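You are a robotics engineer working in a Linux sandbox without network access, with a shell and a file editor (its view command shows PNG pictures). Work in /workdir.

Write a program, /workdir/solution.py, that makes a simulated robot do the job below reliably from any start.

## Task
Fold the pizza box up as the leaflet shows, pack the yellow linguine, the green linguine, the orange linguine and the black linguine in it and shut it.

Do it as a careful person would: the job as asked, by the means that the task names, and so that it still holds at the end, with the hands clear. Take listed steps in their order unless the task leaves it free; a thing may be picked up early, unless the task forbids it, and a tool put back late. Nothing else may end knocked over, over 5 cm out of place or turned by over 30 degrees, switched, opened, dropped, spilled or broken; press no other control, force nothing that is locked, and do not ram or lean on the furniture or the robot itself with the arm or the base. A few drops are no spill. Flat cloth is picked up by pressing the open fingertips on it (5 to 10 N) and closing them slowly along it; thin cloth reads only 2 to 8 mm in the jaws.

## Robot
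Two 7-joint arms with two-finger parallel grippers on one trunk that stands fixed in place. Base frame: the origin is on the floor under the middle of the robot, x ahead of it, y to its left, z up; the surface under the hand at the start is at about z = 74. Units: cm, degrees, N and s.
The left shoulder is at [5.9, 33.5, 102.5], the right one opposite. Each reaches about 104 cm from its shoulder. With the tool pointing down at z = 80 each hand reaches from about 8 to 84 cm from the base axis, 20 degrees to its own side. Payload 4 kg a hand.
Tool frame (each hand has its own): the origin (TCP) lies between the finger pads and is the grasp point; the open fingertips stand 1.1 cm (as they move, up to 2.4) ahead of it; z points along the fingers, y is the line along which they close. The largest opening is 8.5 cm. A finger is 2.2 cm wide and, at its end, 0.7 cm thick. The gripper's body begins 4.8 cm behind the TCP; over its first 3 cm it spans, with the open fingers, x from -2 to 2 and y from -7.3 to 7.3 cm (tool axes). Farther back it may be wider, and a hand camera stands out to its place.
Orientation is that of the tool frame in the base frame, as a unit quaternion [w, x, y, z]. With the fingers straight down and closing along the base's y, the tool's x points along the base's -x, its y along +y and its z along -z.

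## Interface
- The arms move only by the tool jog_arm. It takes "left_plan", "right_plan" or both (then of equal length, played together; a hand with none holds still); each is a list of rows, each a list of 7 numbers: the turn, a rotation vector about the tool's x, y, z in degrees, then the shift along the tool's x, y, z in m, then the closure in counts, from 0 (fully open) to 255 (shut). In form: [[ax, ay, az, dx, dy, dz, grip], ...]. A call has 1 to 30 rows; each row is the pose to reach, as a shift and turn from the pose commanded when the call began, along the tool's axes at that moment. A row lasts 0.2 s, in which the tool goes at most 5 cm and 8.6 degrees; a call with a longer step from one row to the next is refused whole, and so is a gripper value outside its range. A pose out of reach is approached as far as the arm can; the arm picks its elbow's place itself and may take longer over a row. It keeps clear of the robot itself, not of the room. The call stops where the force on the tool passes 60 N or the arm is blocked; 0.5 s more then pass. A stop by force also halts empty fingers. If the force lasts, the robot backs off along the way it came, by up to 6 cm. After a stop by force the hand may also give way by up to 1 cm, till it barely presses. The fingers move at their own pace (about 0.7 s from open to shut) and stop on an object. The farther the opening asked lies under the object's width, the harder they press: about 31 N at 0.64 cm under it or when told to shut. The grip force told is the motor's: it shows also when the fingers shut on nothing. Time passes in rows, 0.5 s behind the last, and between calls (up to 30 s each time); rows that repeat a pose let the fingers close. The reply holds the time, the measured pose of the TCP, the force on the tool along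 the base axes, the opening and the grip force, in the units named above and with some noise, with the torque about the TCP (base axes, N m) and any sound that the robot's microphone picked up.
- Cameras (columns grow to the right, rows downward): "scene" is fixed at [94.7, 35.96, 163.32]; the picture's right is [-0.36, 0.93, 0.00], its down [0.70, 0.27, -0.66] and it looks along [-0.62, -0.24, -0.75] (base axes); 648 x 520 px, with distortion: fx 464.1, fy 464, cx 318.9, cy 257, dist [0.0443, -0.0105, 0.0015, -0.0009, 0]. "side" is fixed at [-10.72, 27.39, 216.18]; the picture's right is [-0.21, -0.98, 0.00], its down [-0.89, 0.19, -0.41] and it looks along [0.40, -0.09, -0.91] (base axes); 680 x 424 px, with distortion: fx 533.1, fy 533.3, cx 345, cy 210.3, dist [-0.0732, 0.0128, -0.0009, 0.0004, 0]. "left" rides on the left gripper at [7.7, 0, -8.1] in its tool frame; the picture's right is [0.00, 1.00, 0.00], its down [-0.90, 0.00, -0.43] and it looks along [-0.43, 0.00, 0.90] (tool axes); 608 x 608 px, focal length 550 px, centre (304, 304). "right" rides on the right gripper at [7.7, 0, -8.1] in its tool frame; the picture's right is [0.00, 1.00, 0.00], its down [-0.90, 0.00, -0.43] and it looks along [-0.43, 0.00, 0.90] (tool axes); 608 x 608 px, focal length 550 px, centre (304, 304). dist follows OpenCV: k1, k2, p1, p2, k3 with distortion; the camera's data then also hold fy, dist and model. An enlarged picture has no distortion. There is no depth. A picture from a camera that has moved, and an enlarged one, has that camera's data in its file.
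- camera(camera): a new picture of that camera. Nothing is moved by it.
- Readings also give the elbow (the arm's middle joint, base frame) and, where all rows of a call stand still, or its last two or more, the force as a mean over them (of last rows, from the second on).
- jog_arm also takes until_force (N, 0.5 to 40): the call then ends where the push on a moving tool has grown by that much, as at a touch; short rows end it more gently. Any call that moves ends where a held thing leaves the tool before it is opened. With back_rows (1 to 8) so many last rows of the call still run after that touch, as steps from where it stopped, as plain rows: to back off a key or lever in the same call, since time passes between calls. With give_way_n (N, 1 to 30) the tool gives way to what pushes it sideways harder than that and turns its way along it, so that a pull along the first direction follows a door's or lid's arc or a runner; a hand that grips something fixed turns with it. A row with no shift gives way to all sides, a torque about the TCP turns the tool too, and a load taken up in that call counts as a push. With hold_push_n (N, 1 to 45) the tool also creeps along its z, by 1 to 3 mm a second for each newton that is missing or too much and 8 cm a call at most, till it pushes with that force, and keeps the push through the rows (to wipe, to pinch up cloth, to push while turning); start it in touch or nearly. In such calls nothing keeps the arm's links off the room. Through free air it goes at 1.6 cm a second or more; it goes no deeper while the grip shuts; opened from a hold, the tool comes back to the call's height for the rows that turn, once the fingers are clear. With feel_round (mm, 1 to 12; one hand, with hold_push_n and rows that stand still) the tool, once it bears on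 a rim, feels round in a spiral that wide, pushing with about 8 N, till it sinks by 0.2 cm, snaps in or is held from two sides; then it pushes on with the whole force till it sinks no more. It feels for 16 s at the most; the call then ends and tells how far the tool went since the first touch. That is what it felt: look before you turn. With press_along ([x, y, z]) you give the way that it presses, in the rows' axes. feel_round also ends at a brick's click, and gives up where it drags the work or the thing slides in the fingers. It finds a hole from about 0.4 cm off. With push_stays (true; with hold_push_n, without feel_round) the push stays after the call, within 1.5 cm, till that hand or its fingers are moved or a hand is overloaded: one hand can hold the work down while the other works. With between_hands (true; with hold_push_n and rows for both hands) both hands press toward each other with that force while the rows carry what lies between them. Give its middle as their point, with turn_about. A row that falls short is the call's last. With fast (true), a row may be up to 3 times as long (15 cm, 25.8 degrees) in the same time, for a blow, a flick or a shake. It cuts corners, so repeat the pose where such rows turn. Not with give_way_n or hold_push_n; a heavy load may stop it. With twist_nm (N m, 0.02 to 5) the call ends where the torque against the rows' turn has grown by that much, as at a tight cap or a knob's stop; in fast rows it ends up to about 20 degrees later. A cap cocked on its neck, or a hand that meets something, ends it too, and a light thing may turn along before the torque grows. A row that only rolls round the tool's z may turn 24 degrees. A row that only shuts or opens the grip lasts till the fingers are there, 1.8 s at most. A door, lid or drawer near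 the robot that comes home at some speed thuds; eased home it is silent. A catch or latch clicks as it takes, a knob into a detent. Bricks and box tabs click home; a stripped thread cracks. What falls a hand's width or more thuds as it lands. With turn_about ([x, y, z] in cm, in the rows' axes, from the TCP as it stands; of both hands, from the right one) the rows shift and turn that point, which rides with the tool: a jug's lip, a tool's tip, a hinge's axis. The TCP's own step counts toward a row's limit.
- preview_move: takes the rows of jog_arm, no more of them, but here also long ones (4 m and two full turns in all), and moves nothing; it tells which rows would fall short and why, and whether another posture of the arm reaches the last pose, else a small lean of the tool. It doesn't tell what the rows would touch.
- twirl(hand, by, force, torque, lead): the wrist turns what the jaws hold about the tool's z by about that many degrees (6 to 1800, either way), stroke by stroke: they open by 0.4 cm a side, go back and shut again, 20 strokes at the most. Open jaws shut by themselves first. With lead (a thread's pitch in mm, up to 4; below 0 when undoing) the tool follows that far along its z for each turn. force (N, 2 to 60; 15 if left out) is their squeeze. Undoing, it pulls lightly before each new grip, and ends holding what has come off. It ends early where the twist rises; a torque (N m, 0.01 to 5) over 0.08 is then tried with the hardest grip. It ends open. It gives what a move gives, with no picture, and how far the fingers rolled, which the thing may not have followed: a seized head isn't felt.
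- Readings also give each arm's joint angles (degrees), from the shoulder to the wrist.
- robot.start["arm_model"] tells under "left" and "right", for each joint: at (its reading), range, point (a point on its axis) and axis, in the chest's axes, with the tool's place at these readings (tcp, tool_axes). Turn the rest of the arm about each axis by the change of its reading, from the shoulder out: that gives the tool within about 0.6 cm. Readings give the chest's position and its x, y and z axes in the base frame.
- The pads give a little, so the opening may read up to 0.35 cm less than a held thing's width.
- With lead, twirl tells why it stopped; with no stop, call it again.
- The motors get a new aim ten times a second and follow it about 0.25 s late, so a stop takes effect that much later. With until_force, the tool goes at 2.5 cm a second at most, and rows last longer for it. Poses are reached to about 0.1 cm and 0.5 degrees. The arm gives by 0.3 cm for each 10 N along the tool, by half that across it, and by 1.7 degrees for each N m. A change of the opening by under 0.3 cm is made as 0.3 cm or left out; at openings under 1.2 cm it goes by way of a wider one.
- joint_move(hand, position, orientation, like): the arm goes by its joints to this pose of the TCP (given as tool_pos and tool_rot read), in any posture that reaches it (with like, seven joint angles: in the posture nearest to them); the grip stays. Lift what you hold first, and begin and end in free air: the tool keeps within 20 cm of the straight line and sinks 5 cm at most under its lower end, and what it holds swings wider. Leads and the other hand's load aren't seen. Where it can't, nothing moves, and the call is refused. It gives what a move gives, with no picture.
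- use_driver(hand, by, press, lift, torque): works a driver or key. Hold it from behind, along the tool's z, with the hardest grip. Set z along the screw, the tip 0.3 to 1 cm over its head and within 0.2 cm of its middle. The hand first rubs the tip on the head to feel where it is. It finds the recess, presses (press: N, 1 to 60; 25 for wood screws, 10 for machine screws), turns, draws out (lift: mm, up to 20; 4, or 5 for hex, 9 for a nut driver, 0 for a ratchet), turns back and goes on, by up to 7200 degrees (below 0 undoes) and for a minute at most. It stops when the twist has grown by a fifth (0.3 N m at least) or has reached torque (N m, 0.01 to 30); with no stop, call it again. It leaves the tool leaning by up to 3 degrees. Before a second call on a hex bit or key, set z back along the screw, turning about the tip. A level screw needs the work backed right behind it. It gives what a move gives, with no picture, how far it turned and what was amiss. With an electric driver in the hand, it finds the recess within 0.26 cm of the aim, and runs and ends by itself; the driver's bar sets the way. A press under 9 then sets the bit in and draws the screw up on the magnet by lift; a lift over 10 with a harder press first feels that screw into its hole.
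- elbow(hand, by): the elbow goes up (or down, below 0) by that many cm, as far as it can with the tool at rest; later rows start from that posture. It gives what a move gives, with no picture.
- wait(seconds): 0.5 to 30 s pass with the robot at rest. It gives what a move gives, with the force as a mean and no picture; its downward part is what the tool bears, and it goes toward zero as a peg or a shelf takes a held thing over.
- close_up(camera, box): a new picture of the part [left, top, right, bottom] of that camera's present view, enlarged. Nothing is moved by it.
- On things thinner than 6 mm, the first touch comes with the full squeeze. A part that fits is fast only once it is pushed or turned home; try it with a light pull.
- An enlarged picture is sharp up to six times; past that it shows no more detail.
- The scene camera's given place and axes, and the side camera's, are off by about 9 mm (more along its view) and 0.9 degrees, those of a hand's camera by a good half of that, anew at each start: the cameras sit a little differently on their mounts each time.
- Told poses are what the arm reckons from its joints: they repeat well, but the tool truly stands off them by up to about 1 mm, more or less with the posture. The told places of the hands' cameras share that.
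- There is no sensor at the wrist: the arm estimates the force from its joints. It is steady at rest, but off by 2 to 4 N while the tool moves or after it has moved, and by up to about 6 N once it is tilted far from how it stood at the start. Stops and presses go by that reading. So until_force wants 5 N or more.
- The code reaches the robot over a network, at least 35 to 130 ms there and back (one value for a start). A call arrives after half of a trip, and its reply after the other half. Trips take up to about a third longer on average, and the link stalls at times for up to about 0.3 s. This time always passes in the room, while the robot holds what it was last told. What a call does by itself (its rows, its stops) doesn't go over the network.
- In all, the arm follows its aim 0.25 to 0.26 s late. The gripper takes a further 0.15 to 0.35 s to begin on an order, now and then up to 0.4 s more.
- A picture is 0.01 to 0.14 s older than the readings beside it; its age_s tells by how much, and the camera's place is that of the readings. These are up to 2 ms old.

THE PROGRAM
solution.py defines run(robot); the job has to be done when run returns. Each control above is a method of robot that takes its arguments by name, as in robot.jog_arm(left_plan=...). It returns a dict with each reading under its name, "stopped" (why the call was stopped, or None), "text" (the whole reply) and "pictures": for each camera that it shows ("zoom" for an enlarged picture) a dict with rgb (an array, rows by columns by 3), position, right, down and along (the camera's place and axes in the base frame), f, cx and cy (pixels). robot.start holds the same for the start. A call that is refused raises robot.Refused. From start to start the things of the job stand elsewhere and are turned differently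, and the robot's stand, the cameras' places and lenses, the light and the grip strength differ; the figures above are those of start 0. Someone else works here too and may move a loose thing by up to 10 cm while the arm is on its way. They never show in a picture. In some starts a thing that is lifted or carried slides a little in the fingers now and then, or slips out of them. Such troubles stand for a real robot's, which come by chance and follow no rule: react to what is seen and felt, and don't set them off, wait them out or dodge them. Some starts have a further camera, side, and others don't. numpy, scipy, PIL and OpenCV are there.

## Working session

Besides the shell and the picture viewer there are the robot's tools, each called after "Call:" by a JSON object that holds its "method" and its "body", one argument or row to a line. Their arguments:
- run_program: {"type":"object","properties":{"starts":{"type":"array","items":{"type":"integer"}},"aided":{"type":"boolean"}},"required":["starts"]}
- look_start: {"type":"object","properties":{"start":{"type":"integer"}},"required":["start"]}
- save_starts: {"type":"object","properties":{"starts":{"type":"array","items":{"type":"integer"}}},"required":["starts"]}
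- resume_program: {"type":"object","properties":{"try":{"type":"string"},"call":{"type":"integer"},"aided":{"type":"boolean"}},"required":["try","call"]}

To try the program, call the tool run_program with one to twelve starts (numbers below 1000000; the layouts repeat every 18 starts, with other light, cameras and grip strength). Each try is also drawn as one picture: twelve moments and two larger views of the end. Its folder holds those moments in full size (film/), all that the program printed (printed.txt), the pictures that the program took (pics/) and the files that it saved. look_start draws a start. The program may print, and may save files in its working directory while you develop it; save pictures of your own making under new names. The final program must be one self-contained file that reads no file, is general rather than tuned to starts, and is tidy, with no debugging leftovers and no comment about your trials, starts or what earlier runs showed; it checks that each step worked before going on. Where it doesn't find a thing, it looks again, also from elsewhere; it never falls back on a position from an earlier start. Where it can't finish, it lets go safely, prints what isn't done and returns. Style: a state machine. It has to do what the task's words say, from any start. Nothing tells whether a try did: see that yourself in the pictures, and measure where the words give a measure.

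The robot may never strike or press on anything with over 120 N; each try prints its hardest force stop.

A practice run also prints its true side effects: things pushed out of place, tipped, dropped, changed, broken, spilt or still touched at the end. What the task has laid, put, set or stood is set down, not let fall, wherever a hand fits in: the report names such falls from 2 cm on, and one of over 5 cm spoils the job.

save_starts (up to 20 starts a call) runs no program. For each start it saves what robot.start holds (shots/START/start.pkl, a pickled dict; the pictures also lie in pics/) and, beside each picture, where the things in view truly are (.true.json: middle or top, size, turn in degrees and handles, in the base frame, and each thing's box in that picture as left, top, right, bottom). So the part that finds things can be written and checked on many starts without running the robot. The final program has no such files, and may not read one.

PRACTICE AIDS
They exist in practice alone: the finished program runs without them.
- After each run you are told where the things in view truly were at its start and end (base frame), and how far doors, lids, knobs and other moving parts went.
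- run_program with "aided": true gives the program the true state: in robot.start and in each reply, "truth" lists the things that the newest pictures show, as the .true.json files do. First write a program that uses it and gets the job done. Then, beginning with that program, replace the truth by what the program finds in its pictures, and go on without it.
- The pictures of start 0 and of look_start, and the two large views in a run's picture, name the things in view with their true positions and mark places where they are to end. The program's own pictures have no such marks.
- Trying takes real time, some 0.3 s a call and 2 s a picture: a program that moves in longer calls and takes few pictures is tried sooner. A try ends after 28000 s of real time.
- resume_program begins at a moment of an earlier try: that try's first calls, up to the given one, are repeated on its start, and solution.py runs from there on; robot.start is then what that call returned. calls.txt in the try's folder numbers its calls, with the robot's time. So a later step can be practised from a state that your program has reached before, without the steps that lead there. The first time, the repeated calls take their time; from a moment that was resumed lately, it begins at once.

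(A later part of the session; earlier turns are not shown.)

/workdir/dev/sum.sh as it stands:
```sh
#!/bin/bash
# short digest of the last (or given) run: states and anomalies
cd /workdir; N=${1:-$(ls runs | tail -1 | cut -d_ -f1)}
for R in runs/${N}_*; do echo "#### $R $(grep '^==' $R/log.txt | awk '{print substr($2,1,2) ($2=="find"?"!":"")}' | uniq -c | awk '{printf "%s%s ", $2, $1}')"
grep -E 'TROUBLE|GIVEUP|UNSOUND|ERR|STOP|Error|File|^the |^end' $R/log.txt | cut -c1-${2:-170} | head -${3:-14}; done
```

Call:
{"method": "run_program", "body": {
  "starts": [54,55,56,57,59,60,61,63,64],
  "aided": true
}}

```text
start 54: the program ran to its end; ended at 1054 s after 705 calls; force stops 0; side effects: none; picture: runs/064_start54/film.png
truly, at the start (base frame, cm): pizza box middle [38.1, -6.5, 74.1], turned -167.0 degrees; linguine middle [44.1, 33.6, 76.5], turned 148.0 degrees; pizza box inside top [38.1, -6.7, 74.3], turned -167.0 degrees; linguine middle [36.8, 38.1, 76.5], turned -142.0 degrees; linguine middle [39.2, 25.7, 76.5], turned -72.0 degrees; linguine middle [31.9, 30.3, 76.5], turned -2.0 degrees; pizza box left side middle [48.1, -4.2, 74.1], turned to 0.0 degrees (shut 90.0, open 0.0); pizza box left front ear middle [45.6, 6.5, 74.1], turned to -0.0 degrees (shut 90.0, open 0.0); pizza box front wall middle [35.6, 4.0, 74.1], turned to -0.0 degrees (shut 90.0, open 0.0); pizza box wall top middle [35.0, 6.4, 74.1], turned to -0.0 degrees (shut 90.0, open 0.0); pizza box left back ear middle [50.5, -14.7, 74.1], turned to 0.0 degrees (shut 90.0, open 0.0); pizza box inner wall middle [34.5, 8.8, 74.1], turned to 0.0 degrees (shut 90.0, open 0.0); pizza box back wall middle [40.5, -17.1, 74.1], turned to -0.0 degrees (shut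 90.0, open 0.0); pizza box leaflet middle [69.1, -15.1, 87.3], turned -92.0 degrees; pizza box right side middle [28.0, -8.9, 74.1], turned to 0.0 degrees (shut 90.0, open 0.0); pizza box right front ear middle [25.5, 1.9, 74.1], turned to -0.0 degrees (shut 90.0, open 0.0)
truly, at the end (base frame, cm): pizza box middle [39.2, -13.6, 74.1], turned 179.0 degrees; linguine middle [42.5, -17.1, 75.8], turned 167.0 degrees; pizza box inside top [39.2, -13.7, 74.3], turned 179.0 degrees; linguine middle [35.5, -17.0, 75.8], turned -122.0 degrees; linguine middle [42.6, -10.4, 75.8], turned -72.0 degrees; linguine middle [36.0, -10.2, 75.8], turned -1.0 degrees; pizza box lid middle [39.2, -14.2, 78.1], turned to 94.0 degrees (shut 90.0, open 0.0); pizza box wall top middle [39.3, -5.2, 78.5], turned to 85.7 degrees (shut 90.0, open 0.0); pizza box right lid wing middle [31.4, -13.9, 76.5], turned to 87.5 degrees (shut 90.0, open 0.0); pizza box right side middle [31.0, -13.5, 76.3], turned to 89.5 degrees (shut 90.0, open 0.0); pizza box right front ear middle [33.8, -5.2, 76.3], turned to 89.5 degrees (shut 90.0, open 0.0); pizza box inner wall middle [39.3, -5.5, 76.4], turned to 94.8 degrees (shut 90.0, open 0.0); pizza box lid flap middle [39.2, -6.0, 76.1], turned to 84.1 degrees (shut 90.0, open 0.0); pizza box front wall middle [39.3, -4.9, 76.3], turned to 89.4 degrees (shut 90.0, open 0.0); pizza box left front ear middle [44.7, -5.3, 76.3], turned to 89.5 degrees (shut 90.0, open 0.0); pizza box right back ear middle [33.3, -21.8, 76.3], turned to 89.4 degrees (shut 90.0, open 0.0)
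truly, parts that move: pizza box left side turns from 90 (shut) to 0 (open) degrees: 0 at the start, 0 to 135.2 on the way, 89.5 at the end; pizza box left front ear turns from 90 (shut) to 0 (open) degrees: -0 at the start, -1.8 to 141.1 on the way, 89.5 at the end; pizza box front wall turns from 90 (shut) to 0 (open) degrees: -0 at the start, -0.1 to 91.4 on the way, 89.4 at the end; pizza box wall top turns from 90 (shut) to 0 (open) degrees: -0 at the start, -0 to 94.5 on the way, 85.7 at the end; pizza box left back ear turns from 90 (shut) to 0 (open) degrees: 0 at the start, -1.8 to 142.7 on the way, 89.5 at the end; pizza box inner wall turns from 90 (shut) to 0 (open) degrees: 0 at the start, 0 to 154.8 on the way, 94.8 at the end; pizza box back wall turns from 90 (shut) to 0 (open) degrees: -0 at the start, -4.9 to 40.2 on the way, 39.8 at the end; pizza box right side turns from 90 (shut) to 0 (open) degrees: 0 at the start, 0 to 136.7 on the way, 89.5 at the end

start 55: the program ran to its end; ended at 950 s after 634 calls; force stops 0; side effects: none; picture: runs/064_start55/film.png
truly, at the start (base frame, cm): pizza box middle [50.5, -24.3, 74.1], turned -173.0 degrees; linguine middle [41.1, 14.8, 76.5], turned -62.0 degrees; pizza box inside top [50.5, -24.5, 74.3], turned -173.0 degrees; linguine middle [45.2, 7.2, 76.5], turned 8.0 degrees; linguine middle [49.2, 19.1, 76.5], turned 78.0 degrees; linguine middle [53.3, 11.5, 76.5], turned 148.0 degrees; pasta nest board middle [47.2, 13.1, 74.5], turned 118.0 degrees; pizza box right side middle [40.2, -25.6, 74.1], turned to 0.0 degrees (shut 90.0, open 0.0); press piston middle [65.5, 32.5, 75.4], turned 90.0 degrees; pizza box back wall middle [51.8, -35.1, 74.1], turned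 to -0.0 degrees (shut 90.0, open 0.0); pizza box front wall middle [49.1, -13.6, 74.1], turned to -0.0 degrees (shut 90.0, open 0.0); pizza box left side middle [60.7, -23.1, 74.1], turned to 0.0 degrees (shut 90.0, open 0.0); pizza box wall top middle [48.8, -11.1, 74.1], turned to -0.0 degrees (shut 90.0, open 0.0); pizza box right back ear middle [41.6, -36.3, 74.1], turned to 0.0 degrees (shut 90.0, open 0.0); pizza box right front ear middle [38.9, -14.7, 74.1], turned to -0.0 degrees (shut 90.0, open 0.0); thumb nut middle [73.5, 25.0, 77.3], turned 90.0 degrees
truly, at the end (base frame, cm): pizza box middle [50.5, -20.2, 74.1], turned -178.0 degrees; linguine middle [53.7, -23.8, 75.8], turned -72.0 degrees; pizza box inside top [50.5, -20.3, 74.3], turned -178.0 degrees; linguine middle [47.4, -24.2, 75.8], turned -11.0 degrees; linguine middle [53.3, -17.0, 75.8], turned 81.0 degrees; linguine middle [47.0, -17.1, 75.8], turned 151.0 degrees; pizza box lid middle [50.5, -20.7, 78.1], turned to 93.1 degrees (shut 90.0, open 0.0); pizza box wall top middle [50.3, -11.8, 78.5], turned to 88.8 degrees (shut 90.0, open 0.0); pizza box left lid wing middle [58.3, -20.3, 76.5], turned to 87.5 degrees (shut 90.0, open 0.0); pizza box left side middle [58.7, -19.9, 76.3], turned to 89.4 degrees (shut 90.0, open 0.0); pizza box left front ear middle [55.7, -11.7, 76.3], turned to 89.5 degrees (shut 90.0, open 0.0); pizza box inner wall middle [50.3, -12.2, 76.3], turned to 90.2 degrees (shut 90.0, open 0.0); pizza box lid flap middle [50.3, -12.6, 76.1], turned to 86.9 degrees (shut 90.0, open 0.0); pizza box front wall middle [50.3, -11.5, 76.3], turned to 89.3 degrees (shut 90.0, open 0.0); pizza box right front ear middle [44.8, -12.0, 76.3], turned to 89.5 degrees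 (shut 90.0, open 0.0); pizza box left back ear middle [56.5, -28.3, 76.3], turned to 89.5 degrees (shut 90.0, open 0.0)
truly, parts that move: pizza box right side turns from 90 (shut) to 0 (open) degrees: 0 at the start, 0 to 136.6 on the way, 89.4 at the end; pizza box back wall turns from 90 (shut) to 0 (open) degrees: -0 at the start, -1.2 to 40.1 on the way, 39.4 at the end; pizza box front wall turns from 90 (shut) to 0 (open) degrees: -0 at the start, -0.2 to 92.1 on the way, 89.3 at the end; pizza box left side turns from 90 (shut) to 0 (open) degrees: 0 at the start, 0 to 134.1 on the way, 89.4 at the end; pizza box wall top turns from 90 (shut) to 0 (open) degrees: -0 at the start, -0.8 to 93.9 on the way, 88.8 at the end; pizza box right back ear turns from 90 (shut) to 0 (open) degrees: 0 at the start, -4.6 to 138.8 on the way, 89.5 at the end; pizza box right front ear turns from 90 (shut) to 0 (open) degrees: -0 at the start, -4.6 to 144.4 on the way, 89.5 at the end; pizza box inner wall turns from 90 (shut) to 0 (open) degrees: 0 at the start, 0 to 154.8 on the way, 90.2 at the end

start 56: the program ran to its end; ended at 999 s after 657 calls; force stops 0; side effects: none; picture: runs/064_start56/film.png
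truly, at the start (base frame, cm): pizza box middle [47.7, -26.6, 74.1], turned 152.0 degrees; linguine middle [45.0, 14.1, 76.5], turned -132.0 degrees; pizza box inside top [47.6, -26.8, 74.3], turned 152.0 degrees; linguine middle [39.3, 7.7, 76.5], turned -62.0 degrees; linguine middle [51.9, 8.0, 76.5], turned 8.0 degrees; linguine middle [46.2, 1.6, 76.5], turned 78.0 degrees; pasta nest board middle [45.6, 7.8, 74.5], turned 48.0 degrees; thumb nut middle [68.5, 20.0, 77.3], turned 90.0 degrees; press piston middle [60.5, 27.5, 75.4], turned 90.0 degrees; thumb nut middle [68.5, 26.0, 77.3], turned 90.0 degrees; press spindle middle [75.5, 23.0, 78.2], turned 90.0 degrees; pizza box back wall middle [42.6, -36.2, 74.1], turned to -0.0 degrees (shut 90.0, open 0.0); pizza box right back ear middle [33.5, -31.3, 74.1], turned to 0.0 degrees (shut 90.0, open 0.0); pizza box right side middle [38.5, -21.8, 74.1], turned to 0.0 degrees (shut 90.0, open 0.0); pizza box left back ear middle [51.8, -40.9, 74.1], turned to 0.0 degrees (shut 90.0, open 0.0); press parts block middle [75.5, 23.0, 75.8], turned -90.0 degrees
truly, at the end (base frame, cm): pizza box middle [47.3, -26.5, 74.1], turned 180.0 degrees; linguine middle [50.4, -30.0, 75.8], turned -91.0 degrees; pizza box inside top [47.3, -26.7, 74.3], turned 180.0 degrees; linguine middle [43.8, -30.2, 75.8], turned -62.0 degrees; linguine middle [50.5, -23.4, 75.8], turned 48.0 degrees; linguine middle [44.1, -23.4, 75.8], turned 78.0 degrees; pizza box lid middle [47.3, -27.0, 78.1], turned to 92.2 degrees (shut 90.0, open 0.0); pizza box wall top middle [47.4, -18.2, 78.5], turned to 86.1 degrees (shut 90.0, open 0.0); pizza box right lid wing middle [39.6, -26.8, 76.5], turned to 87.5 degrees (shut 90.0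, open 0.0); pizza box right side middle [39.2, -26.5, 76.3], turned to 89.3 degrees (shut 90.0, open 0.0); pizza box right front ear middle [41.9, -18.2, 76.3], turned to 89.5 degrees (shut 90.0, open 0.0); pizza box inner wall middle [47.4, -18.5, 76.4], turned to 94.4 degrees (shut 90.0, open 0.0); pizza box lid flap middle [47.4, -18.9, 76.1], turned to 86.3 degrees (shut 90.0, open 0.0); pizza box front wall middle [47.4, -17.9, 76.3], turned to 89.4 degrees (shut 90.0, open 0.0); pizza box left front ear middle [52.9, -18.2, 76.3], turned to 89.5 degrees (shut 90.0, open 0.0); pizza box right back ear middle [41.6, -34.8, 76.3], turned to 89.5 degrees (shut 90.0, open 0.0)
truly, parts that move: pizza box back wall turns from 90 (shut) to 0 (open) degrees: -0 at the start, -1.2 to 40.2 on the way, 39.5 at the end; pizza box right back ear turns from 90 (shut) to 0 (open) degrees: 0 at the start, -3 to 138.8 on the way, 89.5 at the end; pizza box right side turns from 90 (shut) to 0 (open) degrees: 0 at the start, 0 to 135.8 on the way, 89.3 at the end; pizza box left back ear turns from 90 (shut) to 0 (open) degrees: 0 at the start, -1.4 to 138.4 on the way, 89.5 at the end; pizza box left side turns from 90 (shut) to 0 (open) degrees: 0 at the start, 0 to 134.9 on the way, 89.3 at the end; pizza box lid turns from 90 (shut) to 0 (open) degrees: 0 at the start, -0.4 to 92.2 on the way, 92.2 at the end; pizza box front wall turns from 90 (shut) to 0 (open) degrees: -0 at the start, -0.2 to 91.4 on the way, 89.4 at the end; pizza box right lid wing turns from 90 (shut) to 0 (open) degrees: 0 at the start, 0 to 142.7 on the way, 87.5 at the end

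start 57: the program ran to its end; ended at 952 s after 632 calls; force stops 0; side effects: none; picture: runs/064_start57/film.png
truly, at the start (base frame, cm): pizza box middle [51.9, -17.4, 74.1], turned 156.0 degrees; linguine middle [61.7, 11.6, 76.5], turned 80.0 degrees; pizza box inside top [51.8, -17.6, 74.3], turned 156.0 degrees; linguine middle [63.3, 20.1, 76.5], turned 150.0 degrees; linguine middle [52.6, 13.3, 76.5], turned -140.0 degrees; linguine middle [54.2, 21.8, 76.5], turned -70.0 degrees; pizza box right side middle [42.4, -13.3, 74.1], turned to 0.0 degrees (shut 90.0, open 0.0); pizza box front wall middle [56.3, -7.6, 74.1], turned to -0.0 degrees (shut 90.0, open 0.0); pizza box left side middle [61.3, -21.6, 74.1], turned to 0.0 degrees (shut 90.0, open 0.0); pizza box back wall middle [47.5, -27.3, 74.1], turned to -0.0 degrees (shut 90.0, open 0.0); pizza box wall top middle [57.3, -5.3, 74.1], turned to -0.0 degrees (shut 90.0, open 0.0); pizza box right front ear middle [46.9, -3.2, 74.1], turned to -0.0 degrees (shut 90.0, open 0.0); pizza box right back ear middle [38.1, -23.1, 74.1], turned to 0.0 degrees (shut 90.0, open 0.0); pizza box left front ear middle [65.8, -11.6, 74.1], turned to -0.0 degrees (shut 90.0, open 0.0); pizza box left back ear middle [56.9, -31.5, 74.1], turned to 0.0 degrees (shut 90.0, open 0.0); pizza box inner wall middle [58.3, -3.0, 74.1], turned to 0.0 degrees (shut 90.0, open 0.0)
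truly, at the end (base frame, cm): pizza box middle [51.1, -19.5, 74.1], turned 179.0 degrees; linguine middle [54.3, -22.9, 75.8], turned 89.0 degrees; pizza box inside top [51.1, -19.6, 74.3], turned 179.0 degrees; linguine middle [54.5, -16.4, 75.8], turned -129.0 degrees; linguine middle [48.1, -16.2, 75.8], turned -70.0 degrees; pizza box lid middle [51.1, -20.0, 78.2], turned to 92.3 degrees (shut 90.0, open 0.0); pizza box wall top middle [51.2, -11.1, 78.5], turned to 88.9 degrees (shut 90.0, open 0.0); pizza box left lid wing middle [58.9, -19.8, 76.5], turned to 87.5 degrees (shut 90.0, open 0.0); pizza box left side middle [59.3, -19.6, 76.3], turned to 89.3 degrees (shut 90.0, open 0.0); pizza box left front ear middle [56.6, -11.2, 76.3], turned to 89.5 degrees (shut 90.0, open 0.0); pizza box inner wall middle [51.2, -11.5, 76.3], turned to 90.2 degrees (shut 90.0, open 0.0); pizza box lid flap middle [51.2, -11.9, 76.2], turned to 87.9 degrees (shut 90.0, open 0.0); pizza box front wall middle [51.2, -10.8, 76.3], turned to 89.3 degrees (shut 90.0, open 0.0); pizza box right front ear middle [45.7, -11.1, 76.3], turned to 89.5 degrees (shut 90.0, open 0.0); pizza box left back ear middle [56.7, -27.9, 76.3], turned to 89.5 degrees (shut 90.0, open 0.0); pizza box right lid wing middle [43.3, -19.7, 76.5], turned to 87.5 degrees (shut 90.0, open 0.0)
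truly, parts that move: pizza box right side turns from 90 (shut) to 0 (open) degrees: 0 at the start, 0 to 134.9 on the way, 89.3 at the end; pizza box front wall turns from 90 (shut) to 0 (open) degrees: -0 at the start, -0.2 to 91.8 on the way, 89.3 at the end; pizza box left side turns from 90 (shut) to 0 (open) degrees: 0 at the start, 0 to 135.7 on the way, 89.3 at the end; pizza box back wall turns from 90 (shut) to 0 (open) degrees: -0 at the start, -1.4 to 40.4 on the way, 39.6 at the end; pizza box wall top turns from 90 (shut) to 0 (open) degrees: -0 at the start, -1.2 to 94.3 on the way, 88.9 at the end; pizza box right front ear turns from 90 (shut) to 0 (open) degrees: -0 at the start, -1.3 to 140.6 on the way, 89.5 at the end; pizza box right back ear turns from 90 (shut) to 0 (open) degrees: 0 at the start, -1.2 to 140.1 on the way, 89.5 at the end; pizza box left front ear turns from 90 (shut) to 0 (open) degrees: -0 at the start, -2.7 to 142.3 on the way, 89.5 at the end

start 59: the program ran to its end; ended at 1072 s after 714 calls; force stops 0; side effects: none; picture: runs/064_start59/film.png
truly, at the start (base frame, cm): pizza box middle [62.4, -21.8, 74.1], turned 157.0 degrees; linguine middle [59.4, 15.5, 76.5], turned -167.0 degrees; pizza box inside top [62.4, -22.0, 74.3], turned 157.0 degrees; linguine middle [51.0, 13.5, 76.5], turned -97.0 degrees; linguine middle [61.5, 6.5, 76.5], turned -27.0 degrees; linguine middle [53.1, 4.6, 76.5], turned 43.0 degrees; pizza box right side middle [52.9, -17.8, 74.1], turned to 0.0 degrees (shut 90.0, open 0.0); pizza box right back ear middle [48.8, -27.8, 74.1], turned to 0.0 degrees (shut 90.0, open 0.0); pizza box back wall middle [58.2, -31.8, 74.1], turned to -0.0 degrees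 (shut 90.0, open 0.0); pizza box right front ear middle [57.2, -7.7, 74.1], turned to -0.0 degrees (shut 90.0, open 0.0); pasta nest board middle [56.2, 10.0, 74.5], turned 13.0 degrees; pizza box right lid wing middle [45.5, -38.0, 74.1], turned to 0.0 degrees (shut 90.0, open 0.0); pizza box front wall middle [66.6, -11.9, 74.1], turned to -0.0 degrees (shut 90.0, open 0.0); press piston middle [65.5, 32.5, 75.4], turned 90.0 degrees; pizza box lid middle [54.2, -41.3, 74.1], turned to 0.0 degrees (shut 90.0, open 0.0); pizza box wall top middle [67.6, -9.6, 74.1], turned to -0.0 degrees (shut 90.0, open 0.0)
truly, at the end (base frame, cm): pizza box middle [51.9, -24.5, 74.1], turned -180.0 degrees; linguine middle [55.2, -28.0, 75.8], turned 179.0 degrees; pizza box inside top [51.9, -24.7, 74.3], turned -180.0 degrees; linguine middle [48.8, -27.8, 75.8], turned -96.0 degrees; linguine middle [55.0, -21.0, 75.8], turned -19.0 degrees; linguine middle [48.7, -21.1, 75.8], turned 43.0 degrees; pizza box lid middle [51.9, -25.0, 78.1], turned to 92.3 degrees (shut 90.0, open 0.0); pizza box wall top middle [51.8, -16.1, 78.4], turned to 91.3 degrees (shut 90.0, open 0.0); pizza box left lid wing middle [59.6, -24.8, 76.5], turned to 87.5 degrees (shut 90.0, open 0.0); pizza box left side middle [60.0, -24.5, 76.3], turned to 89.4 degrees (shut 90.0, open 0.0); pizza box left front ear middle [57.3, -16.1, 76.3], turned to 89.5 degrees (shut 90.0, open 0.0); pizza box inner wall middle [51.8, -16.5, 76.3], turned to 87.7 degrees (shut 90.0, open 0.0); pizza box lid flap middle [51.8, -16.9, 76.1], turned to 87.9 degrees (shut 90.0, open 0.0); pizza box front wall middle [51.8, -15.8, 76.3], turned to 89.3 degrees (shut 90.0, open 0.0); pizza box right front ear middle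 [46.4, -16.2, 76.3], turned to 89.5 degrees (shut 90.0, open 0.0); pizza box left back ear middle [57.6, -32.8, 76.3], turned to 89.5 degrees (shut 90.0, open 0.0)
truly, parts that move: pizza box right side turns from 90 (shut) to 0 (open) degrees: 0 at the start, 0 to 135 on the way, 89.4 at the end; pizza box right back ear turns from 90 (shut) to 0 (open) degrees: 0 at the start, -1.5 to 143.6 on the way, 89.5 at the end; pizza box back wall turns from 90 (shut) to 0 (open) degrees: -0 at the start, -1.3 to 40.5 on the way, 39.8 at the end; pizza box right front ear turns from 90 (shut) to 0 (open) degrees: -0 at the start, -1.5 to 138.1 on the way, 89.5 at the end; pizza box right lid wing turns from 90 (shut) to 0 (open) degrees: 0 at the start, 0 to 143.8 on the way, 87.5 at the end; pizza box front wall turns from 90 (shut) to 0 (open) degrees: -0 at the start, -0.2 to 91.8 on the way, 89.3 at the end; pizza box lid turns from 90 (shut) to 0 (open) degrees: 0 at the start, -0.4 to 92.3 on the way, 92.3 at the end; pizza box wall top turns from 90 (shut) to 0 (open) degrees: -0 at the start, -1 to 94.3 on the way, 91.3 at the end

start 60: the program ran to its end; ended at 1033 s after 647 calls; force stops 0; side effects: none; picture: runs/064_start60/film.png
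truly, at the start (base frame, cm): pizza box middle [56.4, -7.6, 74.1], turned 169.0 degrees; linguine middle [44.1, 29.0, 76.5], turned -50.0 degrees; pizza box inside top [56.4, -7.8, 74.3], turned 169.0 degrees; linguine middle [49.6, 22.4, 76.5], turned 20.0 degrees; linguine middle [51.2, 34.9, 76.5], turned 90.0 degrees; linguine middle [56.7, 28.3, 76.5], turned 160.0 degrees; pizza box back wall middle [54.4, -18.2, 74.1], turned to -0.0 degrees (shut 90.0, open 0.0); pasta nest board middle [50.4, 28.7, 74.5], turned 130.0 degrees; pizza box right side middle [46.3, -5.7, 74.1], turned to 0.0 degrees (shut 90.0, open 0.0); pizza box right back ear middle [44.3, -16.3, 74.1], turned to 0.0 degrees (shut 90.0, open 0.0); pizza box left side middle [66.6, -9.5, 74.1], turned to 0.0 degrees (shut 90.0, open 0.0); pizza box left back ear middle [64.6, -20.1, 74.1], turned to 0.0 degrees (shut 90.0, open 0.0); pizza box front wall middle [58.4, 3.1, 74.1], turned to -0.0 degrees (shut 90.0, open 0.0); pizza box lid middle [52.5, -28.4, 74.1], turned to 0.0 degrees (shut 90.0, open 0.0); pizza box right front ear middle [48.3, 5.1, 74.1], turned to -0.0 degrees (shut 90.0, open 0.0); press piston middle [60.5, 47.5, 75.4], turned 90.0 degrees
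truly, at the end (base frame, cm): pizza box middle [46.9, -14.6, 74.1], turned -180.0 degrees; linguine middle [50.3, -18.1, 75.8], turned -80.0 degrees; pizza box inside top [46.9, -14.8, 74.3], turned -180.0 degrees; linguine middle [43.5, -18.2, 75.8], turned -9.0 degrees; linguine middle [50.1, -11.4, 75.8], turned 89.0 degrees; linguine middle [43.6, -11.5, 75.8], turned 160.0 degrees; pizza box lid middle [46.9, -15.1, 78.1], turned to 92.9 degrees (shut 90.0, open 0.0); pizza box wall top middle [46.8, -6.2, 78.5], turned to 85.5 degrees (shut 90.0, open 0.0); pizza box right lid wing middle [39.1, -15.0, 76.5], turned to 87.5 degrees (shut 90.0, open 0.0); pizza box right side middle [38.7, -14.7, 76.3], turned to 89.4 degrees (shut 90.0, open 0.0); pizza box right front ear middle [41.4, -6.3, 76.3], turned to 89.5 degrees (shut 90.0, open 0.0); pizza box inner wall middle [46.8, -6.6, 76.4], turned to 95.0 degrees (shut 90.0, open 0.0); pizza box lid flap middle [46.8, -6.9, 76.1], turned to 85.3 degrees (shut 90.0, open 0.0); pizza box front wall middle [46.8, -5.9, 76.3], turned to 89.4 degrees (shut 90.0, open 0.0); pizza box left front ear middle [52.3, -6.2, 76.3], turned to 89.5 degrees (shut 90.0, open 0.0); pizza box right back ear middle [41.2, -23.0, 76.3], turned to 89.5 degrees (shut 90.0, open 0.0)
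truly, parts that move: pizza box back wall turns from 90 (shut) to 0 (open) degrees: -0 at the start, -1.4 to 36.9 on the way, 36.4 at the end; pizza box right side turns from 90 (shut) to 0 (open) degrees: 0 at the start, 0 to 135.3 on the way, 89.4 at the end; pizza box right back ear turns from 90 (shut) to 0 (open) degrees: 0 at the start, -1.9 to 134.1 on the way, 89.5 at the end; pizza box left side turns from 90 (shut) to 0 (open) degrees: 0 at the start, 0 to 134.1 on the way, 89.4 at the end; pizza box left back ear turns from 90 (shut) to 0 (open) degrees: 0 at the start, -0.2 to 141.8 on the way, 89.5 at the end; pizza box front wall turns from 90 (shut) to 0 (open) degrees: -0 at the start, -0.3 to 92 on the way, 89.4 at the end; pizza box lid turns from 90 (shut) to 0 (open) degrees: 0 at the start, -0.8 to 92.9 on the way, 92.9 at the end; pizza box right front ear turns from 90 (shut) to 0 (open) degrees: -0 at the start, -1.9 to 143.7 on the way, 89.5 at the end

start 61: the program ran to its end; ended at 966 s after 653 calls; force stops 0; side effects: none; picture: runs/064_start61/film.png
truly, at the start (base frame, cm): pizza box middle [44.9, -14.1, 74.1], turned 167.0 degrees; linguine middle [39.7, 14.6, 76.5], turned 51.0 degrees; pizza box inside top [44.8, -14.3, 74.3], turned 167.0 degrees; linguine middle [45.1, 21.3, 76.5], turned 121.0 degrees; linguine middle [32.6, 20.3, 76.5], turned -169.0 degrees; linguine middle [37.9, 27.1, 76.5], turned -99.0 degrees; thumb nut middle [63.5, 36.0, 77.3], turned 90.0 degrees; press piston middle [55.5, 37.5, 75.4], turned 90.0 degrees; thumb nut middle [63.5, 30.0, 77.3], turned 90.0 degrees; press spindle middle [70.5, 33.0, 78.2], turned 90.0 degrees; press bridge middle [55.0, 49.5,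 74.7], turned -90.0 degrees; pizza box front wall middle [47.3, -3.6, 74.1], turned to -0.0 degrees (shut 90.0, open 0.0); pizza box right side middle [34.8, -11.8, 74.1], turned to 0.0 degrees (shut 90.0, open 0.0); pizza box left side middle [54.9, -16.5, 74.1], turned to 0.0 degrees (shut 90.0, open 0.0); pizza box wall top middle [47.9, -1.2, 74.1], turned to -0.0 degrees (shut 90.0, open 0.0); pizza box back wall middle [42.4, -24.7, 74.1], turned to -0.0 degrees (shut 90.0, open 0.0)
truly, at the end (base frame, cm): pizza box middle [42.3, -16.0, 74.1], turned -180.0 degrees; linguine middle [45.6, -19.5, 75.8], turned 92.0 degrees; pizza box inside top [42.3, -16.1, 74.3], turned -180.0 degrees; linguine middle [39.0, -19.6, 75.8], turned 121.0 degrees; linguine middle [45.4, -12.8, 75.8], turned -133.0 degrees; linguine middle [39.0, -12.9, 75.8], turned -100.0 degrees; pizza box lid middle [42.3, -16.5, 78.1], turned to 92.2 degrees (shut 90.0, open 0.0); pizza box wall top middle [42.2, -7.6, 78.5], turned to 85.5 degrees (shut 90.0, open 0.0); pizza box left lid wing middle [50.0, -16.2, 76.5], turned to 87.5 degrees (shut 90.0, open 0.0); pizza box left side middle [50.4, -15.9, 76.3], turned to 89.3 degrees (shut 90.0, open 0.0); pizza box left front ear middle [47.7, -7.6, 76.3], turned to 89.5 degrees (shut 90.0, open 0.0); pizza box inner wall middle [42.2, -7.9, 76.4], turned to 95.0 degrees (shut 90.0, open 0.0); pizza box lid flap middle [42.2, -8.3, 76.1], turned to 86.3 degrees (shut 90.0, open 0.0); pizza box front wall middle [42.2, -7.3, 76.3], turned to 89.4 degrees (shut 90.0, open 0.0); pizza box right front ear middle [36.7, -7.7, 76.3], turned to 89.5 degrees (shut 90.0, open 0.0); pizza box left back ear middle [48.0, -24.3, 76.3], turned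 to 89.5 degrees (shut 90.0, open 0.0)
truly, parts that move: pizza box front wall turns from 90 (shut) to 0 (open) degrees: -0 at the start, -0.3 to 91.4 on the way, 89.4 at the end; pizza box right side turns from 90 (shut) to 0 (open) degrees: 0 at the start, 0 to 136.9 on the way, 89.3 at the end; pizza box left side turns from 90 (shut) to 0 (open) degrees: 0 at the start, 0 to 135.4 on the way, 89.3 at the end; pizza box wall top turns from 90 (shut) to 0 (open) degrees: -0 at the start, -0.5 to 92.4 on the way, 85.5 at the end; pizza box back wall turns from 90 (shut) to 0 (open) degrees: -0 at the start, -1.4 to 39.8 on the way, 39.4 at the end; pizza box left back ear turns from 90 (shut) to 0 (open) degrees: 0 at the start, -2.1 to 141.5 on the way, 89.5 at the end; pizza box lid turns from 90 (shut) to 0 (open) degrees: 0 at the start, -0.4 to 92.2 on the way, 92.2 at the end; pizza box right back ear turns from 90 (shut) to 0 (open) degrees: 0 at the start, -5.2 to 136.2 on the way, 89.5 at the end

start 63: the program ran to its end; ended at 1052 s after 655 calls; force stops 0; side effects: none; picture: runs/064_start63/film.png
truly, at the start (base frame, cm): pizza box middle [44.9, -19.9, 74.1], turned 161.0 degrees; linguine middle [37.8, 10.3, 76.5], turned -38.0 degrees; pizza box inside top [44.8, -20.1, 74.3], turned 161.0 degrees; linguine middle [44.5, 5.0, 76.5], turned 32.0 degrees; linguine middle [43.5, 17.5, 76.5], turned 102.0 degrees; linguine middle [50.2, 12.2, 76.5], turned 172.0 degrees; pizza box left side middle [54.6, -23.3, 74.1], turned to 0.0 degrees (shut 90.0, open 0.0); pizza box left back ear middle [51.1, -33.5, 74.1], turned to 0.0 degrees (shut 90.0, open 0.0); pizza box back wall middle [41.3, -30.1, 74.1], turned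 to -0.0 degrees (shut 90.0, open 0.0); pizza box front wall middle [48.5, -9.7, 74.1], turned to -0.0 degrees (shut 90.0, open 0.0); pizza box left front ear middle [58.2, -12.9, 74.1], turned to -0.0 degrees (shut 90.0, open 0.0); pizza box wall top middle [49.3, -7.3, 74.1], turned to -0.0 degrees (shut 90.0, open 0.0); pizza box right side middle [35.2, -16.5, 74.1], turned to 0.0 degrees (shut 90.0, open 0.0); pizza box inner wall middle [50.1, -5.0, 74.1], turned to 0.0 degrees (shut 90.0, open 0.0); pasta nest board middle [44.0, 11.3, 74.5], turned 142.0 degrees; pizza box right back ear middle [31.6, -26.7, 74.1], turned to 0.0 degrees (shut 90.0, open 0.0)
truly, at the end (base frame, cm): pizza box middle [47.0, -23.8, 74.1], turned -179.0 degrees; linguine middle [50.6, -27.1, 75.8], turned -12.0 degrees; pizza box inside top [47.0, -24.0, 74.3], turned -179.0 degrees; linguine middle [43.8, -27.3, 75.8], turned 57.0 degrees; linguine middle [49.9, -20.7, 75.8], turned 103.0 degrees; linguine middle [43.5, -20.7, 75.8], turned 174.0 degrees; pizza box lid middle [47.0, -24.3, 78.1], turned to 92.2 degrees (shut 90.0, open 0.0); pizza box wall top middle [46.8, -15.5, 78.5], turned to 85.8 degrees (shut 90.0, open 0.0); pizza box right lid wing middle [39.3, -24.3, 76.5], turned to 87.5 degrees (shut 90.0, open 0.0); pizza box right side middle [38.8, -24.0, 76.3], turned to 89.3 degrees (shut 90.0, open 0.0); pizza box right front ear middle [41.4, -15.6, 76.3], turned to 89.5 degrees (shut 90.0, open 0.0); pizza box inner wall middle [46.9, -15.8, 76.4], turned to 94.7 degrees (shut 90.0, open 0.0); pizza box lid flap middle [46.9, -16.2, 76.1], turned to 86.2 degrees (shut 90.0, open 0.0); pizza box front wall middle [46.8, -15.1, 76.3], turned to 89.4 degrees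 (shut 90.0, open 0.0); pizza box left front ear middle [52.3, -15.4, 76.3], turned to 89.5 degrees (shut 90.0, open 0.0); pizza box right back ear middle [41.5, -32.3, 76.3], turned to 89.6 degrees (shut 90.0, open 0.0)
truly, parts that move: pizza box left side turns from 90 (shut) to 0 (open) degrees: 0 at the start, 0 to 135.5 on the way, 89.3 at the end; pizza box left back ear turns from 90 (shut) to 0 (open) degrees: 0 at the start, -2.2 to 140.3 on the way, 89.6 at the end; pizza box back wall turns from 90 (shut) to 0 (open) degrees: -0 at the start, -1.4 to 40.1 on the way, 38.9 at the end; pizza box front wall turns from 90 (shut) to 0 (open) degrees: -0 at the start, -0.2 to 91.4 on the way, 89.4 at the end; pizza box left front ear turns from 90 (shut) to 0 (open) degrees: -0 at the start, -2.2 to 141.4 on the way, 89.5 at the end; pizza box wall top turns from 90 (shut) to 0 (open) degrees: -0 at the start, -0.2 to 94.6 on the way, 85.8 at the end; pizza box right side turns from 90 (shut) to 0 (open) degrees: 0 at the start, 0 to 135.8 on the way, 89.3 at the end; pizza box inner wall turns from 90 (shut) to 0 (open) degrees: 0 at the start, 0 to 154.8 on the way, 94.7 at the end

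start 64: the program ran to its end; ended at 1103 s after 691 calls; force stops 0; side effects: none; picture: runs/064_start64/film.png
truly, at the start (base frame, cm): pizza box middle [43.6, -15.9, 74.1], turned -158.0 degrees; linguine middle [43.2, 13.7, 76.5], turned 28.0 degrees; pizza box inside top [43.6, -16.1, 74.3], turned -158.0 degrees; linguine middle [50.8, 17.8, 76.5], turned 98.0 degrees; linguine middle [38.8, 21.8, 76.5], turned 168.0 degrees; linguine middle [46.4, 25.9, 76.5], turned -122.0 degrees; pasta nest board middle [44.8, 19.8, 74.5], turned -152.0 degrees; thumb nut middle [68.5, 30.0, 77.3], turned 90.0 degrees; pizza box front wall middle [39.5, -5.9, 74.1], turned to -0.0 degrees (shut 90.0, open 0.0); pizza box left side middle [53.1, -12.0, 74.1], turned to 0.0 degrees (shut 90.0, open 0.0); pizza box wall top middle [38.6, -3.6, 74.1], turned to -0.0 degrees (shut 90.0, open 0.0); press piston middle [60.5, 37.5, 75.4], turned 90.0 degrees; pizza box left front ear middle [49.0, -1.8, 74.1], turned to -0.0 degrees (shut 90.0, open 0.0); pizza box right side middle [34.0, -19.8, 74.1], turned to 0.0 degrees (shut 90.0, open 0.0); pizza box inner wall middle [37.6, -1.3, 74.1], turned to 0.0 degrees (shut 90.0, open 0.0); pizza box back wall middle [47.6, -25.9, 74.1], turned to -0.0 degrees (shut 90.0, open 0.0)
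truly, at the end (base frame, cm): pizza box middle [46.2, -23.5, 74.1], turned -175.0 degrees; linguine middle [49.9, -26.6, 75.8], turned 10.0 degrees; pizza box inside top [46.3, -23.6, 74.3], turned -175.0 degrees; linguine middle [43.1, -27.2, 75.8], turned 140.0 degrees; linguine middle [49.2, -20.1, 75.8], turned 144.0 degrees; linguine middle [42.7, -20.7, 75.8], turned -116.0 degrees; pizza box lid middle [46.3, -24.1, 78.2], turned to 93.6 degrees (shut 90.0, open 0.0); pizza box wall top middle [45.6, -15.1, 78.5], turned to 89.1 degrees (shut 90.0, open 0.0); pizza box right lid wing middle [38.5, -24.5, 76.5], turned to 87.5 degrees (shut 90.0, open 0.0); pizza box right side middle [38.1, -24.1, 76.3], turned to 89.5 degrees (shut 90.0, open 0.0); pizza box inner wall middle [45.6, -15.5, 76.3], turned to 90.0 degrees (shut 90.0, open 0.0); pizza box lid flap middle [45.6, -15.9, 76.1], turned to 86.2 degrees (shut 90.0, open 0.0); pizza box front wall middle [45.5, -14.8, 76.3], turned to 89.3 degrees (shut 90.0, open 0.0); pizza box left front ear middle [51.0, -14.7, 76.3], turned to 89.5 degrees (shut 90.0, open 0.0); pizza box right back ear middle [41.2, -32.3, 76.3], turned to 89.4 degrees (shut 90.0, open 0.0); pizza box left lid wing middle [54.0, -23.2, 76.5], turned to 87.5 degrees (shut 90.0, open 0.0)
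truly, parts that move: pizza box front wall turns from 90 (shut) to 0 (open) degrees: -0 at the start, -0.2 to 91.5 on the way, 89.3 at the end; pizza box left side turns from 90 (shut) to 0 (open) degrees: 0 at the start, 0 to 134.7 on the way, 89.5 at the end; pizza box wall top turns from 90 (shut) to 0 (open) degrees: -0 at the start, -0 to 94.1 on the way, 89.1 at the end; pizza box left front ear turns from 90 (shut) to 0 (open) degrees: -0 at the start, -1 to 142 on the way, 89.5 at the end; pizza box right side turns from 90 (shut) to 0 (open) degrees: 0 at the start, 0 to 137.7 on the way, 89.5 at the end; pizza box inner wall turns from 90 (shut) to 0 (open) degrees: 0 at the start, 0 to 154.9 on the way, 90 at the end; pizza box back wall turns from 90 (shut) to 0 (open) degrees: -0 at the start, -1.2 to 40.4 on the way, 39.5 at the end; pizza box right back ear turns from 90 (shut) to 0 (open) degrees: 0 at the start, -6.9 to 140.4 on the way, 89.4 at the end
```

```bash
cd /workdir; dev/sum.sh 064 150 8; grep -h "^tray" runs/064_start57/log.txt | tail -3; for r in runs/064_*; do grep -h "^on top" $r/log.txt | awk '{printf "%s ", $3}'; echo -n "| "; done
```

```text
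#### runs/064_start54 fi!1 ca1 si1 pl1 si1 ea5 in1 fr1 li2 pl1 li2 ba1 pa4 sh1 fi1 
look sides v33 244/273 d0.023 mv3.2 [] ERR 0.02 -0.14 0.2 NBE 0/27 #217 t=278 NS=80 NBE=27
  STOP stopped in row 2 (left hand): the held thing left the tool; the commanded pose is now the measured one
  STOP stopped in row 3 (left hand): the held thing left the tool; the commanded pose is now the measured one
the box is folded up, packed and shut
end #705 t=1054 FS=90 NS=90 FFE=90 NFE=90 FBE=90 NBE=89 FW=89 WT=86 IW=95 BW=40 L=94 FWg=88 NWg=88 F=84
#### runs/064_start55 fi!1 ca1 si1 pl1 si1 ea4 in1 fr1 li3 ba1 pa4 sh1 fi1 
  STOP stopped in row 1 (left hand): the held thing left the tool; the commanded pose is now the measured one
the box is folded up, packed and shut
end #634 t=950 FS=89 NS=89 FFE=90 NFE=90 FBE=90 NBE=90 FW=89 WT=89 IW=90 BW=39 L=93 FWg=88 NWg=88 F=87
#### runs/064_start56 fi!1 ca1 re1 fi!1 re1 fi!1 re1 fi!1 ca1 si1 pl1 si1 ea4 in1 fr1 li3 ba1 pa4 sh1 fi1 
TROUBLE a pose was out of reach ['calibrate', 'view_from', 'go', 'travel', 'play']
TROUBLE a pose was out of reach ['find', 'view_from', 'go', 'travel', 'play']
TROUBLE a pose was out of reach ['find', 'view_from', 'go', 'travel', 'play']
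  STOP stopped in row 2 (left hand): the held thing left the tool; the commanded pose is now the measured one
look tray v98 316/343 d0.023 mv0.1 [FBE=82 NBE=82 BW=92 L=91] ERR -0.17 -0.25 -0.2 FBE 82/90 NBE 82/90 #657 t=999 FBE=90 NBE=90
the box is folded up, packed and shut
end #657 t=999 FS=89 NS=89 FFE=90 NFE=90 FBE=90 NBE=90 FW=89 WT=86 IW=94 BW=40 L=92 FWg=88 NWg=88 F=86
#### runs/064_start57 fi!1 ca1 si1 pl1 si1 ea4 in1 fr1 li3 ba1 pa4 sh1 fi1 
  STOP stopped in row 8 (left hand): the arm was blocked; the commanded pose is now the measured one
look tray v94 293/305 d0.023 mv0.1 [BW=92 L=91] ERR 0.05 -0.03 0.4 NWg 81/88 #632 t=952 FBE=90 NBE=90
the box is folded up, packed and shut
end #632 t=952 FS=89 NS=89 FFE=90 NFE=90 FBE=90 NBE=90 FW=89 WT=89 IW=90 BW=40 L=92 FWg=88 NWg=88 F=88
#### runs/064_start59 fi!1 ca1 re1 fi!1 re1 fi!1 ca1 re1 fi!1 re1 fi!1 re1 fi!1 ca1 si1 pl1 si1 ea4 in1 fr1 li4 ba1 pa5 sh1 fi1 
TROUBLE a pose was out of reach ['calibrate', 'view_from', 'go', 'travel', 'play']
TROUBLE a pose was out of reach ['find', 'view_from', 'go', 'travel', 'play']
TROUBLE a pose was out of reach ['calibrate', 'view_from', 'go', 'travel', 'play']
TROUBLE a pose was out of reach ['find', 'view_from', 'go', 'travel', 'play']
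TROUBLE a pose was out of reach ['find', 'view_from', 'go', 'travel', 'play']
  STOP stopped in row 8 (left hand): the arm was blocked; the commanded pose is now the measured one
the box is folded up, packed and shut
end #714 t=1072 FS=89 NS=89 FFE=90 NFE=90 FBE=90 NBE=90 FW=89 WT=91 IW=88 BW=40 L=92 FWg=88 NWg=88 F=88
#### runs/064_start60 fi!1 ca1 si1 pl1 si1 ea4 in1 fr1 li3 ba1 pa4 sh1 fi1 
look tray v94 305/317 d0.022 mv0.1 [NBE=81 BW=92 L=91] ERR -0.06 -0.08 0.1 NBE 81/90 #647 t=1032 FBE=90 NBE=90
the box is folded up, packed and shut
end #647 t=1032 FS=89 NS=89 FFE=90 NFE=90 FBE=90 NBE=90 FW=89 WT=86 IW=95 BW=36 L=93 FWg=88 NWg=88 F=85
#### runs/064_start61 fi!1 ca1 si1 pl1 si1 ea4 in1 fr1 li3 ba1 pa4 sh1 fi1 
  STOP stopped in row 3 (left hand): the held thing left the tool; the commanded pose is now the measured one
look tray v94 315/334 d0.022 mv0.2 [FBE=82 NBE=82 BW=92 L=91] ERR -0.00 -0.13 0.2 FBE 82/90 NBE 82/90 NWg 81/88 #653 t=966 FBE=90 NBE=90
the box is folded up, packed and shut
end #653 t=966 FS=89 NS=89 FFE=90 NFE=90 FBE=90 NBE=90 FW=89 WT=86 IW=95 BW=39 L=92 FWg=88 NWg=88 F=86
#### runs/064_start63 fi!1 ca1 si1 pl1 si1 ea4 in1 fr1 li4 ba1 pa4 sh1 fi1 
  STOP stopped in row 2 (left hand): the held thing left the tool; the commanded pose is now the measured one
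look tray v96 323/385 d0.022 mv0.1 [FBE=81 NBE=81 BW=92 L=83] ERR -0.07 -0.14 -0.3 FBE 81/90 NBE 81/90 L 83/92 #655 t=1052 FBE=90 NBE=90
the box is folded up, packed and shut
end #655 t=1052 FS=89 NS=89 FFE=90 NFE=90 FBE=90 NBE=90 FW=89 WT=86 IW=95 BW=39 L=92 FWg=88 NWg=88 F=86
#### runs/064_start64 fi!1 ca1 si1 pl1 si1 ea4 in1 fr1 li5 ba1 pa5 sh1 fi1 
the box is folded up, packed and shut
end #691 t=1103 FS=90 NS=90 FFE=90 NFE=90 FBE=89 NBE=89 FW=89 WT=89 IW=90 BW=40 L=94 FWg=88 NWg=88 F=86
tray lid 38 {'y': [3.3, -3.3, 0.3], 'g': [-3.4, -3.2, 0.3], 'o': [3.3, 3.3, 0.3]}
tray lid 38 {'y': [3.3, -3.2, 0.3], 'g': [-3.3, -3.2, 0.3], 'o': [3.3, 3.3, 0.3], 'b': [-3.1, 3.3, 0.3]}
tray lid 182 {'y': [3.3, -3.2, 0.3], 'g': [-3.3, -3.2, 0.3], 'o': [3.3, 3.3, 0.3], 'b': [-3.1, 3.3, 0.3]}
0.00 0.05 | -0.07 -0.05 | -0.02 0.03 | -0.06 -0.01 | -0.03 -0.02 | -0.01 0.05 | -0.04 0.02 | -0.01 0.03 | -0.06 -0.04 | 
```

```bash
cd /workdir && sed -n 1,22p runs/064_start56/log.txt | cut -c1-290; echo; sed -n 4,34p runs/064_start59/log.txt | grep -E "TXT|J |PREV|^at|==" | cut -c1-260 | head -16
```

```text
== find #0 [ 45. -16.   0.]
survey 631/645 0.016 #16 t=20 
== calibrate #16 [ 47.7 -26.8 -27.6]
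  TXT left hand out of reach, approached as far as the arm can: row 14 (row 14: joint 6 at its end (1 is at the shoulder); short by 1.0 cm and 6.0 degrees)
TROUBLE a pose was out of reach ['calibrate', 'view_from', 'go', 'travel', 'play']
at #19 t=29  |l [-15.5,14.2,32.4] F[0,-2,1] w8.52 f0 |r [0.0,-38.1,22.1] F[1,1,2] w0.0 f35
   J [ 38.  49. -15.  31.  -2. 118. 133.] [-43.  11.   7. 106.  -2.  63. -67.]
== recover #19 [ 47.7 -26.8 -27.6]
== find #19 [ 47.7 -26.8 -27.6]
  TXT left hand out of reach, approached as far as the arm can: row 1 (row 1: joint 6 at its end (1 is at the shoulder); short by 2.0 cm and 1.0 degrees)
TROUBLE a pose was out of reach ['find', 'view_from', 'go', 'travel', 'play']
at #21 t=30  |l [-15.8,14.4,33.5] F[-1,-1,-1] w8.52 f0 |r [0.0,-38.1,22.1] F[0,0,2] w0.0 f35
   J [ 39.  47. -13.  32.  -4. 117. 134.] [-43.  11.   7. 106.  -2.  63. -67.]
== recover #21 [ 47.7 -26.8 -27.6]
== find #21 [ 47.7 -26.8 -27.6]
  TXT left hand out of reach, approached as far as the arm can: row 1 (row 1: joint 6 at its end (1 is at the shoulder); short by 1.6 cm and 0.0 degrees)
TROUBLE a pose was out of reach ['find', 'view_from', 'go', 'travel', 'play']
at #23 t=31  |l [-16.1,14.5,34.2] F[1,-1,-2] w8.52 f0 |r [0.0,-38.1,22.1] F[0,0,2] w0.0 f34
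   J [ 37.  47. -17.  32.  -2. 117. 132.] [-43.  11.   7. 106.  -2.  63. -67.]
== recover #23 [ 47.7 -26.8 -27.6]
== find #23 [ 47.7 -26.8 -27.6]
survey 630/641 0.016 #36 t=43 

  TXT left hand out of reach, approached as far as the arm can: row 12 (row 12: joint 6 at its end (1 is at the shoulder); short by 0.6 cm and 4.0 degrees)
at #19 t=30  |l [-22.6,13.5,32.7] F[-2,1,0] w8.52 f0 |r [-0.0,-38.1,22.1] F[-1,-1,1] w0.0 f24
   J [ 30.  49. -13.  30.  -4. 118. 133.] [-17.  27.  20.  84. -10.  71. -74.]
== recover #19 [ 62.4 -22.3 -22.7]
== find #19 [ 62.4 -22.3 -22.7]
  TXT left hand out of reach, approached as far as the arm can: row 1 (row 1: joint 6 at its end (1 is at the shoulder); short by 1.9 cm and 1.0 degrees)
at #21 t=30  |l [-23.1,13.7,33.9] F[-1,-1,0] w8.52 f0 |r [-0.0,-38.1,22.1] F[-1,0,1] w0.0 f23
   J [ 30.  47. -13.  31.  -4. 118. 133.] [-18.  27.  20.  84. -10.  71. -74.]
== recover #21 [ 62.4 -22.3 -22.7]
== find #21 [ 62.4 -22.3 -22.7]
== calibrate #33 [ 62.3 -22.3 -22.7]
  TXT left hand out of reach, approached as far as the arm can: row 12 (row 12: joint 6 at its end (1 is at the shoulder); short by 0.5 cm and 4.0 degrees)
at #37 t=50  |l [-22.6,13.6,32.6] F[-1,1,-1] w8.52 f0 |r [-0.1,-38.0,22.0] F[-1,0,0] w0.0 f23
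   J [ 30.  48. -13.  31.  -3. 117. 133.] [-15.  27.  23.  85. -11.  70. -73.]
== recover #37 [ 62.3 -22.3 -22.7]
== find #37 [ 62.3 -22.3 -22.7]
```

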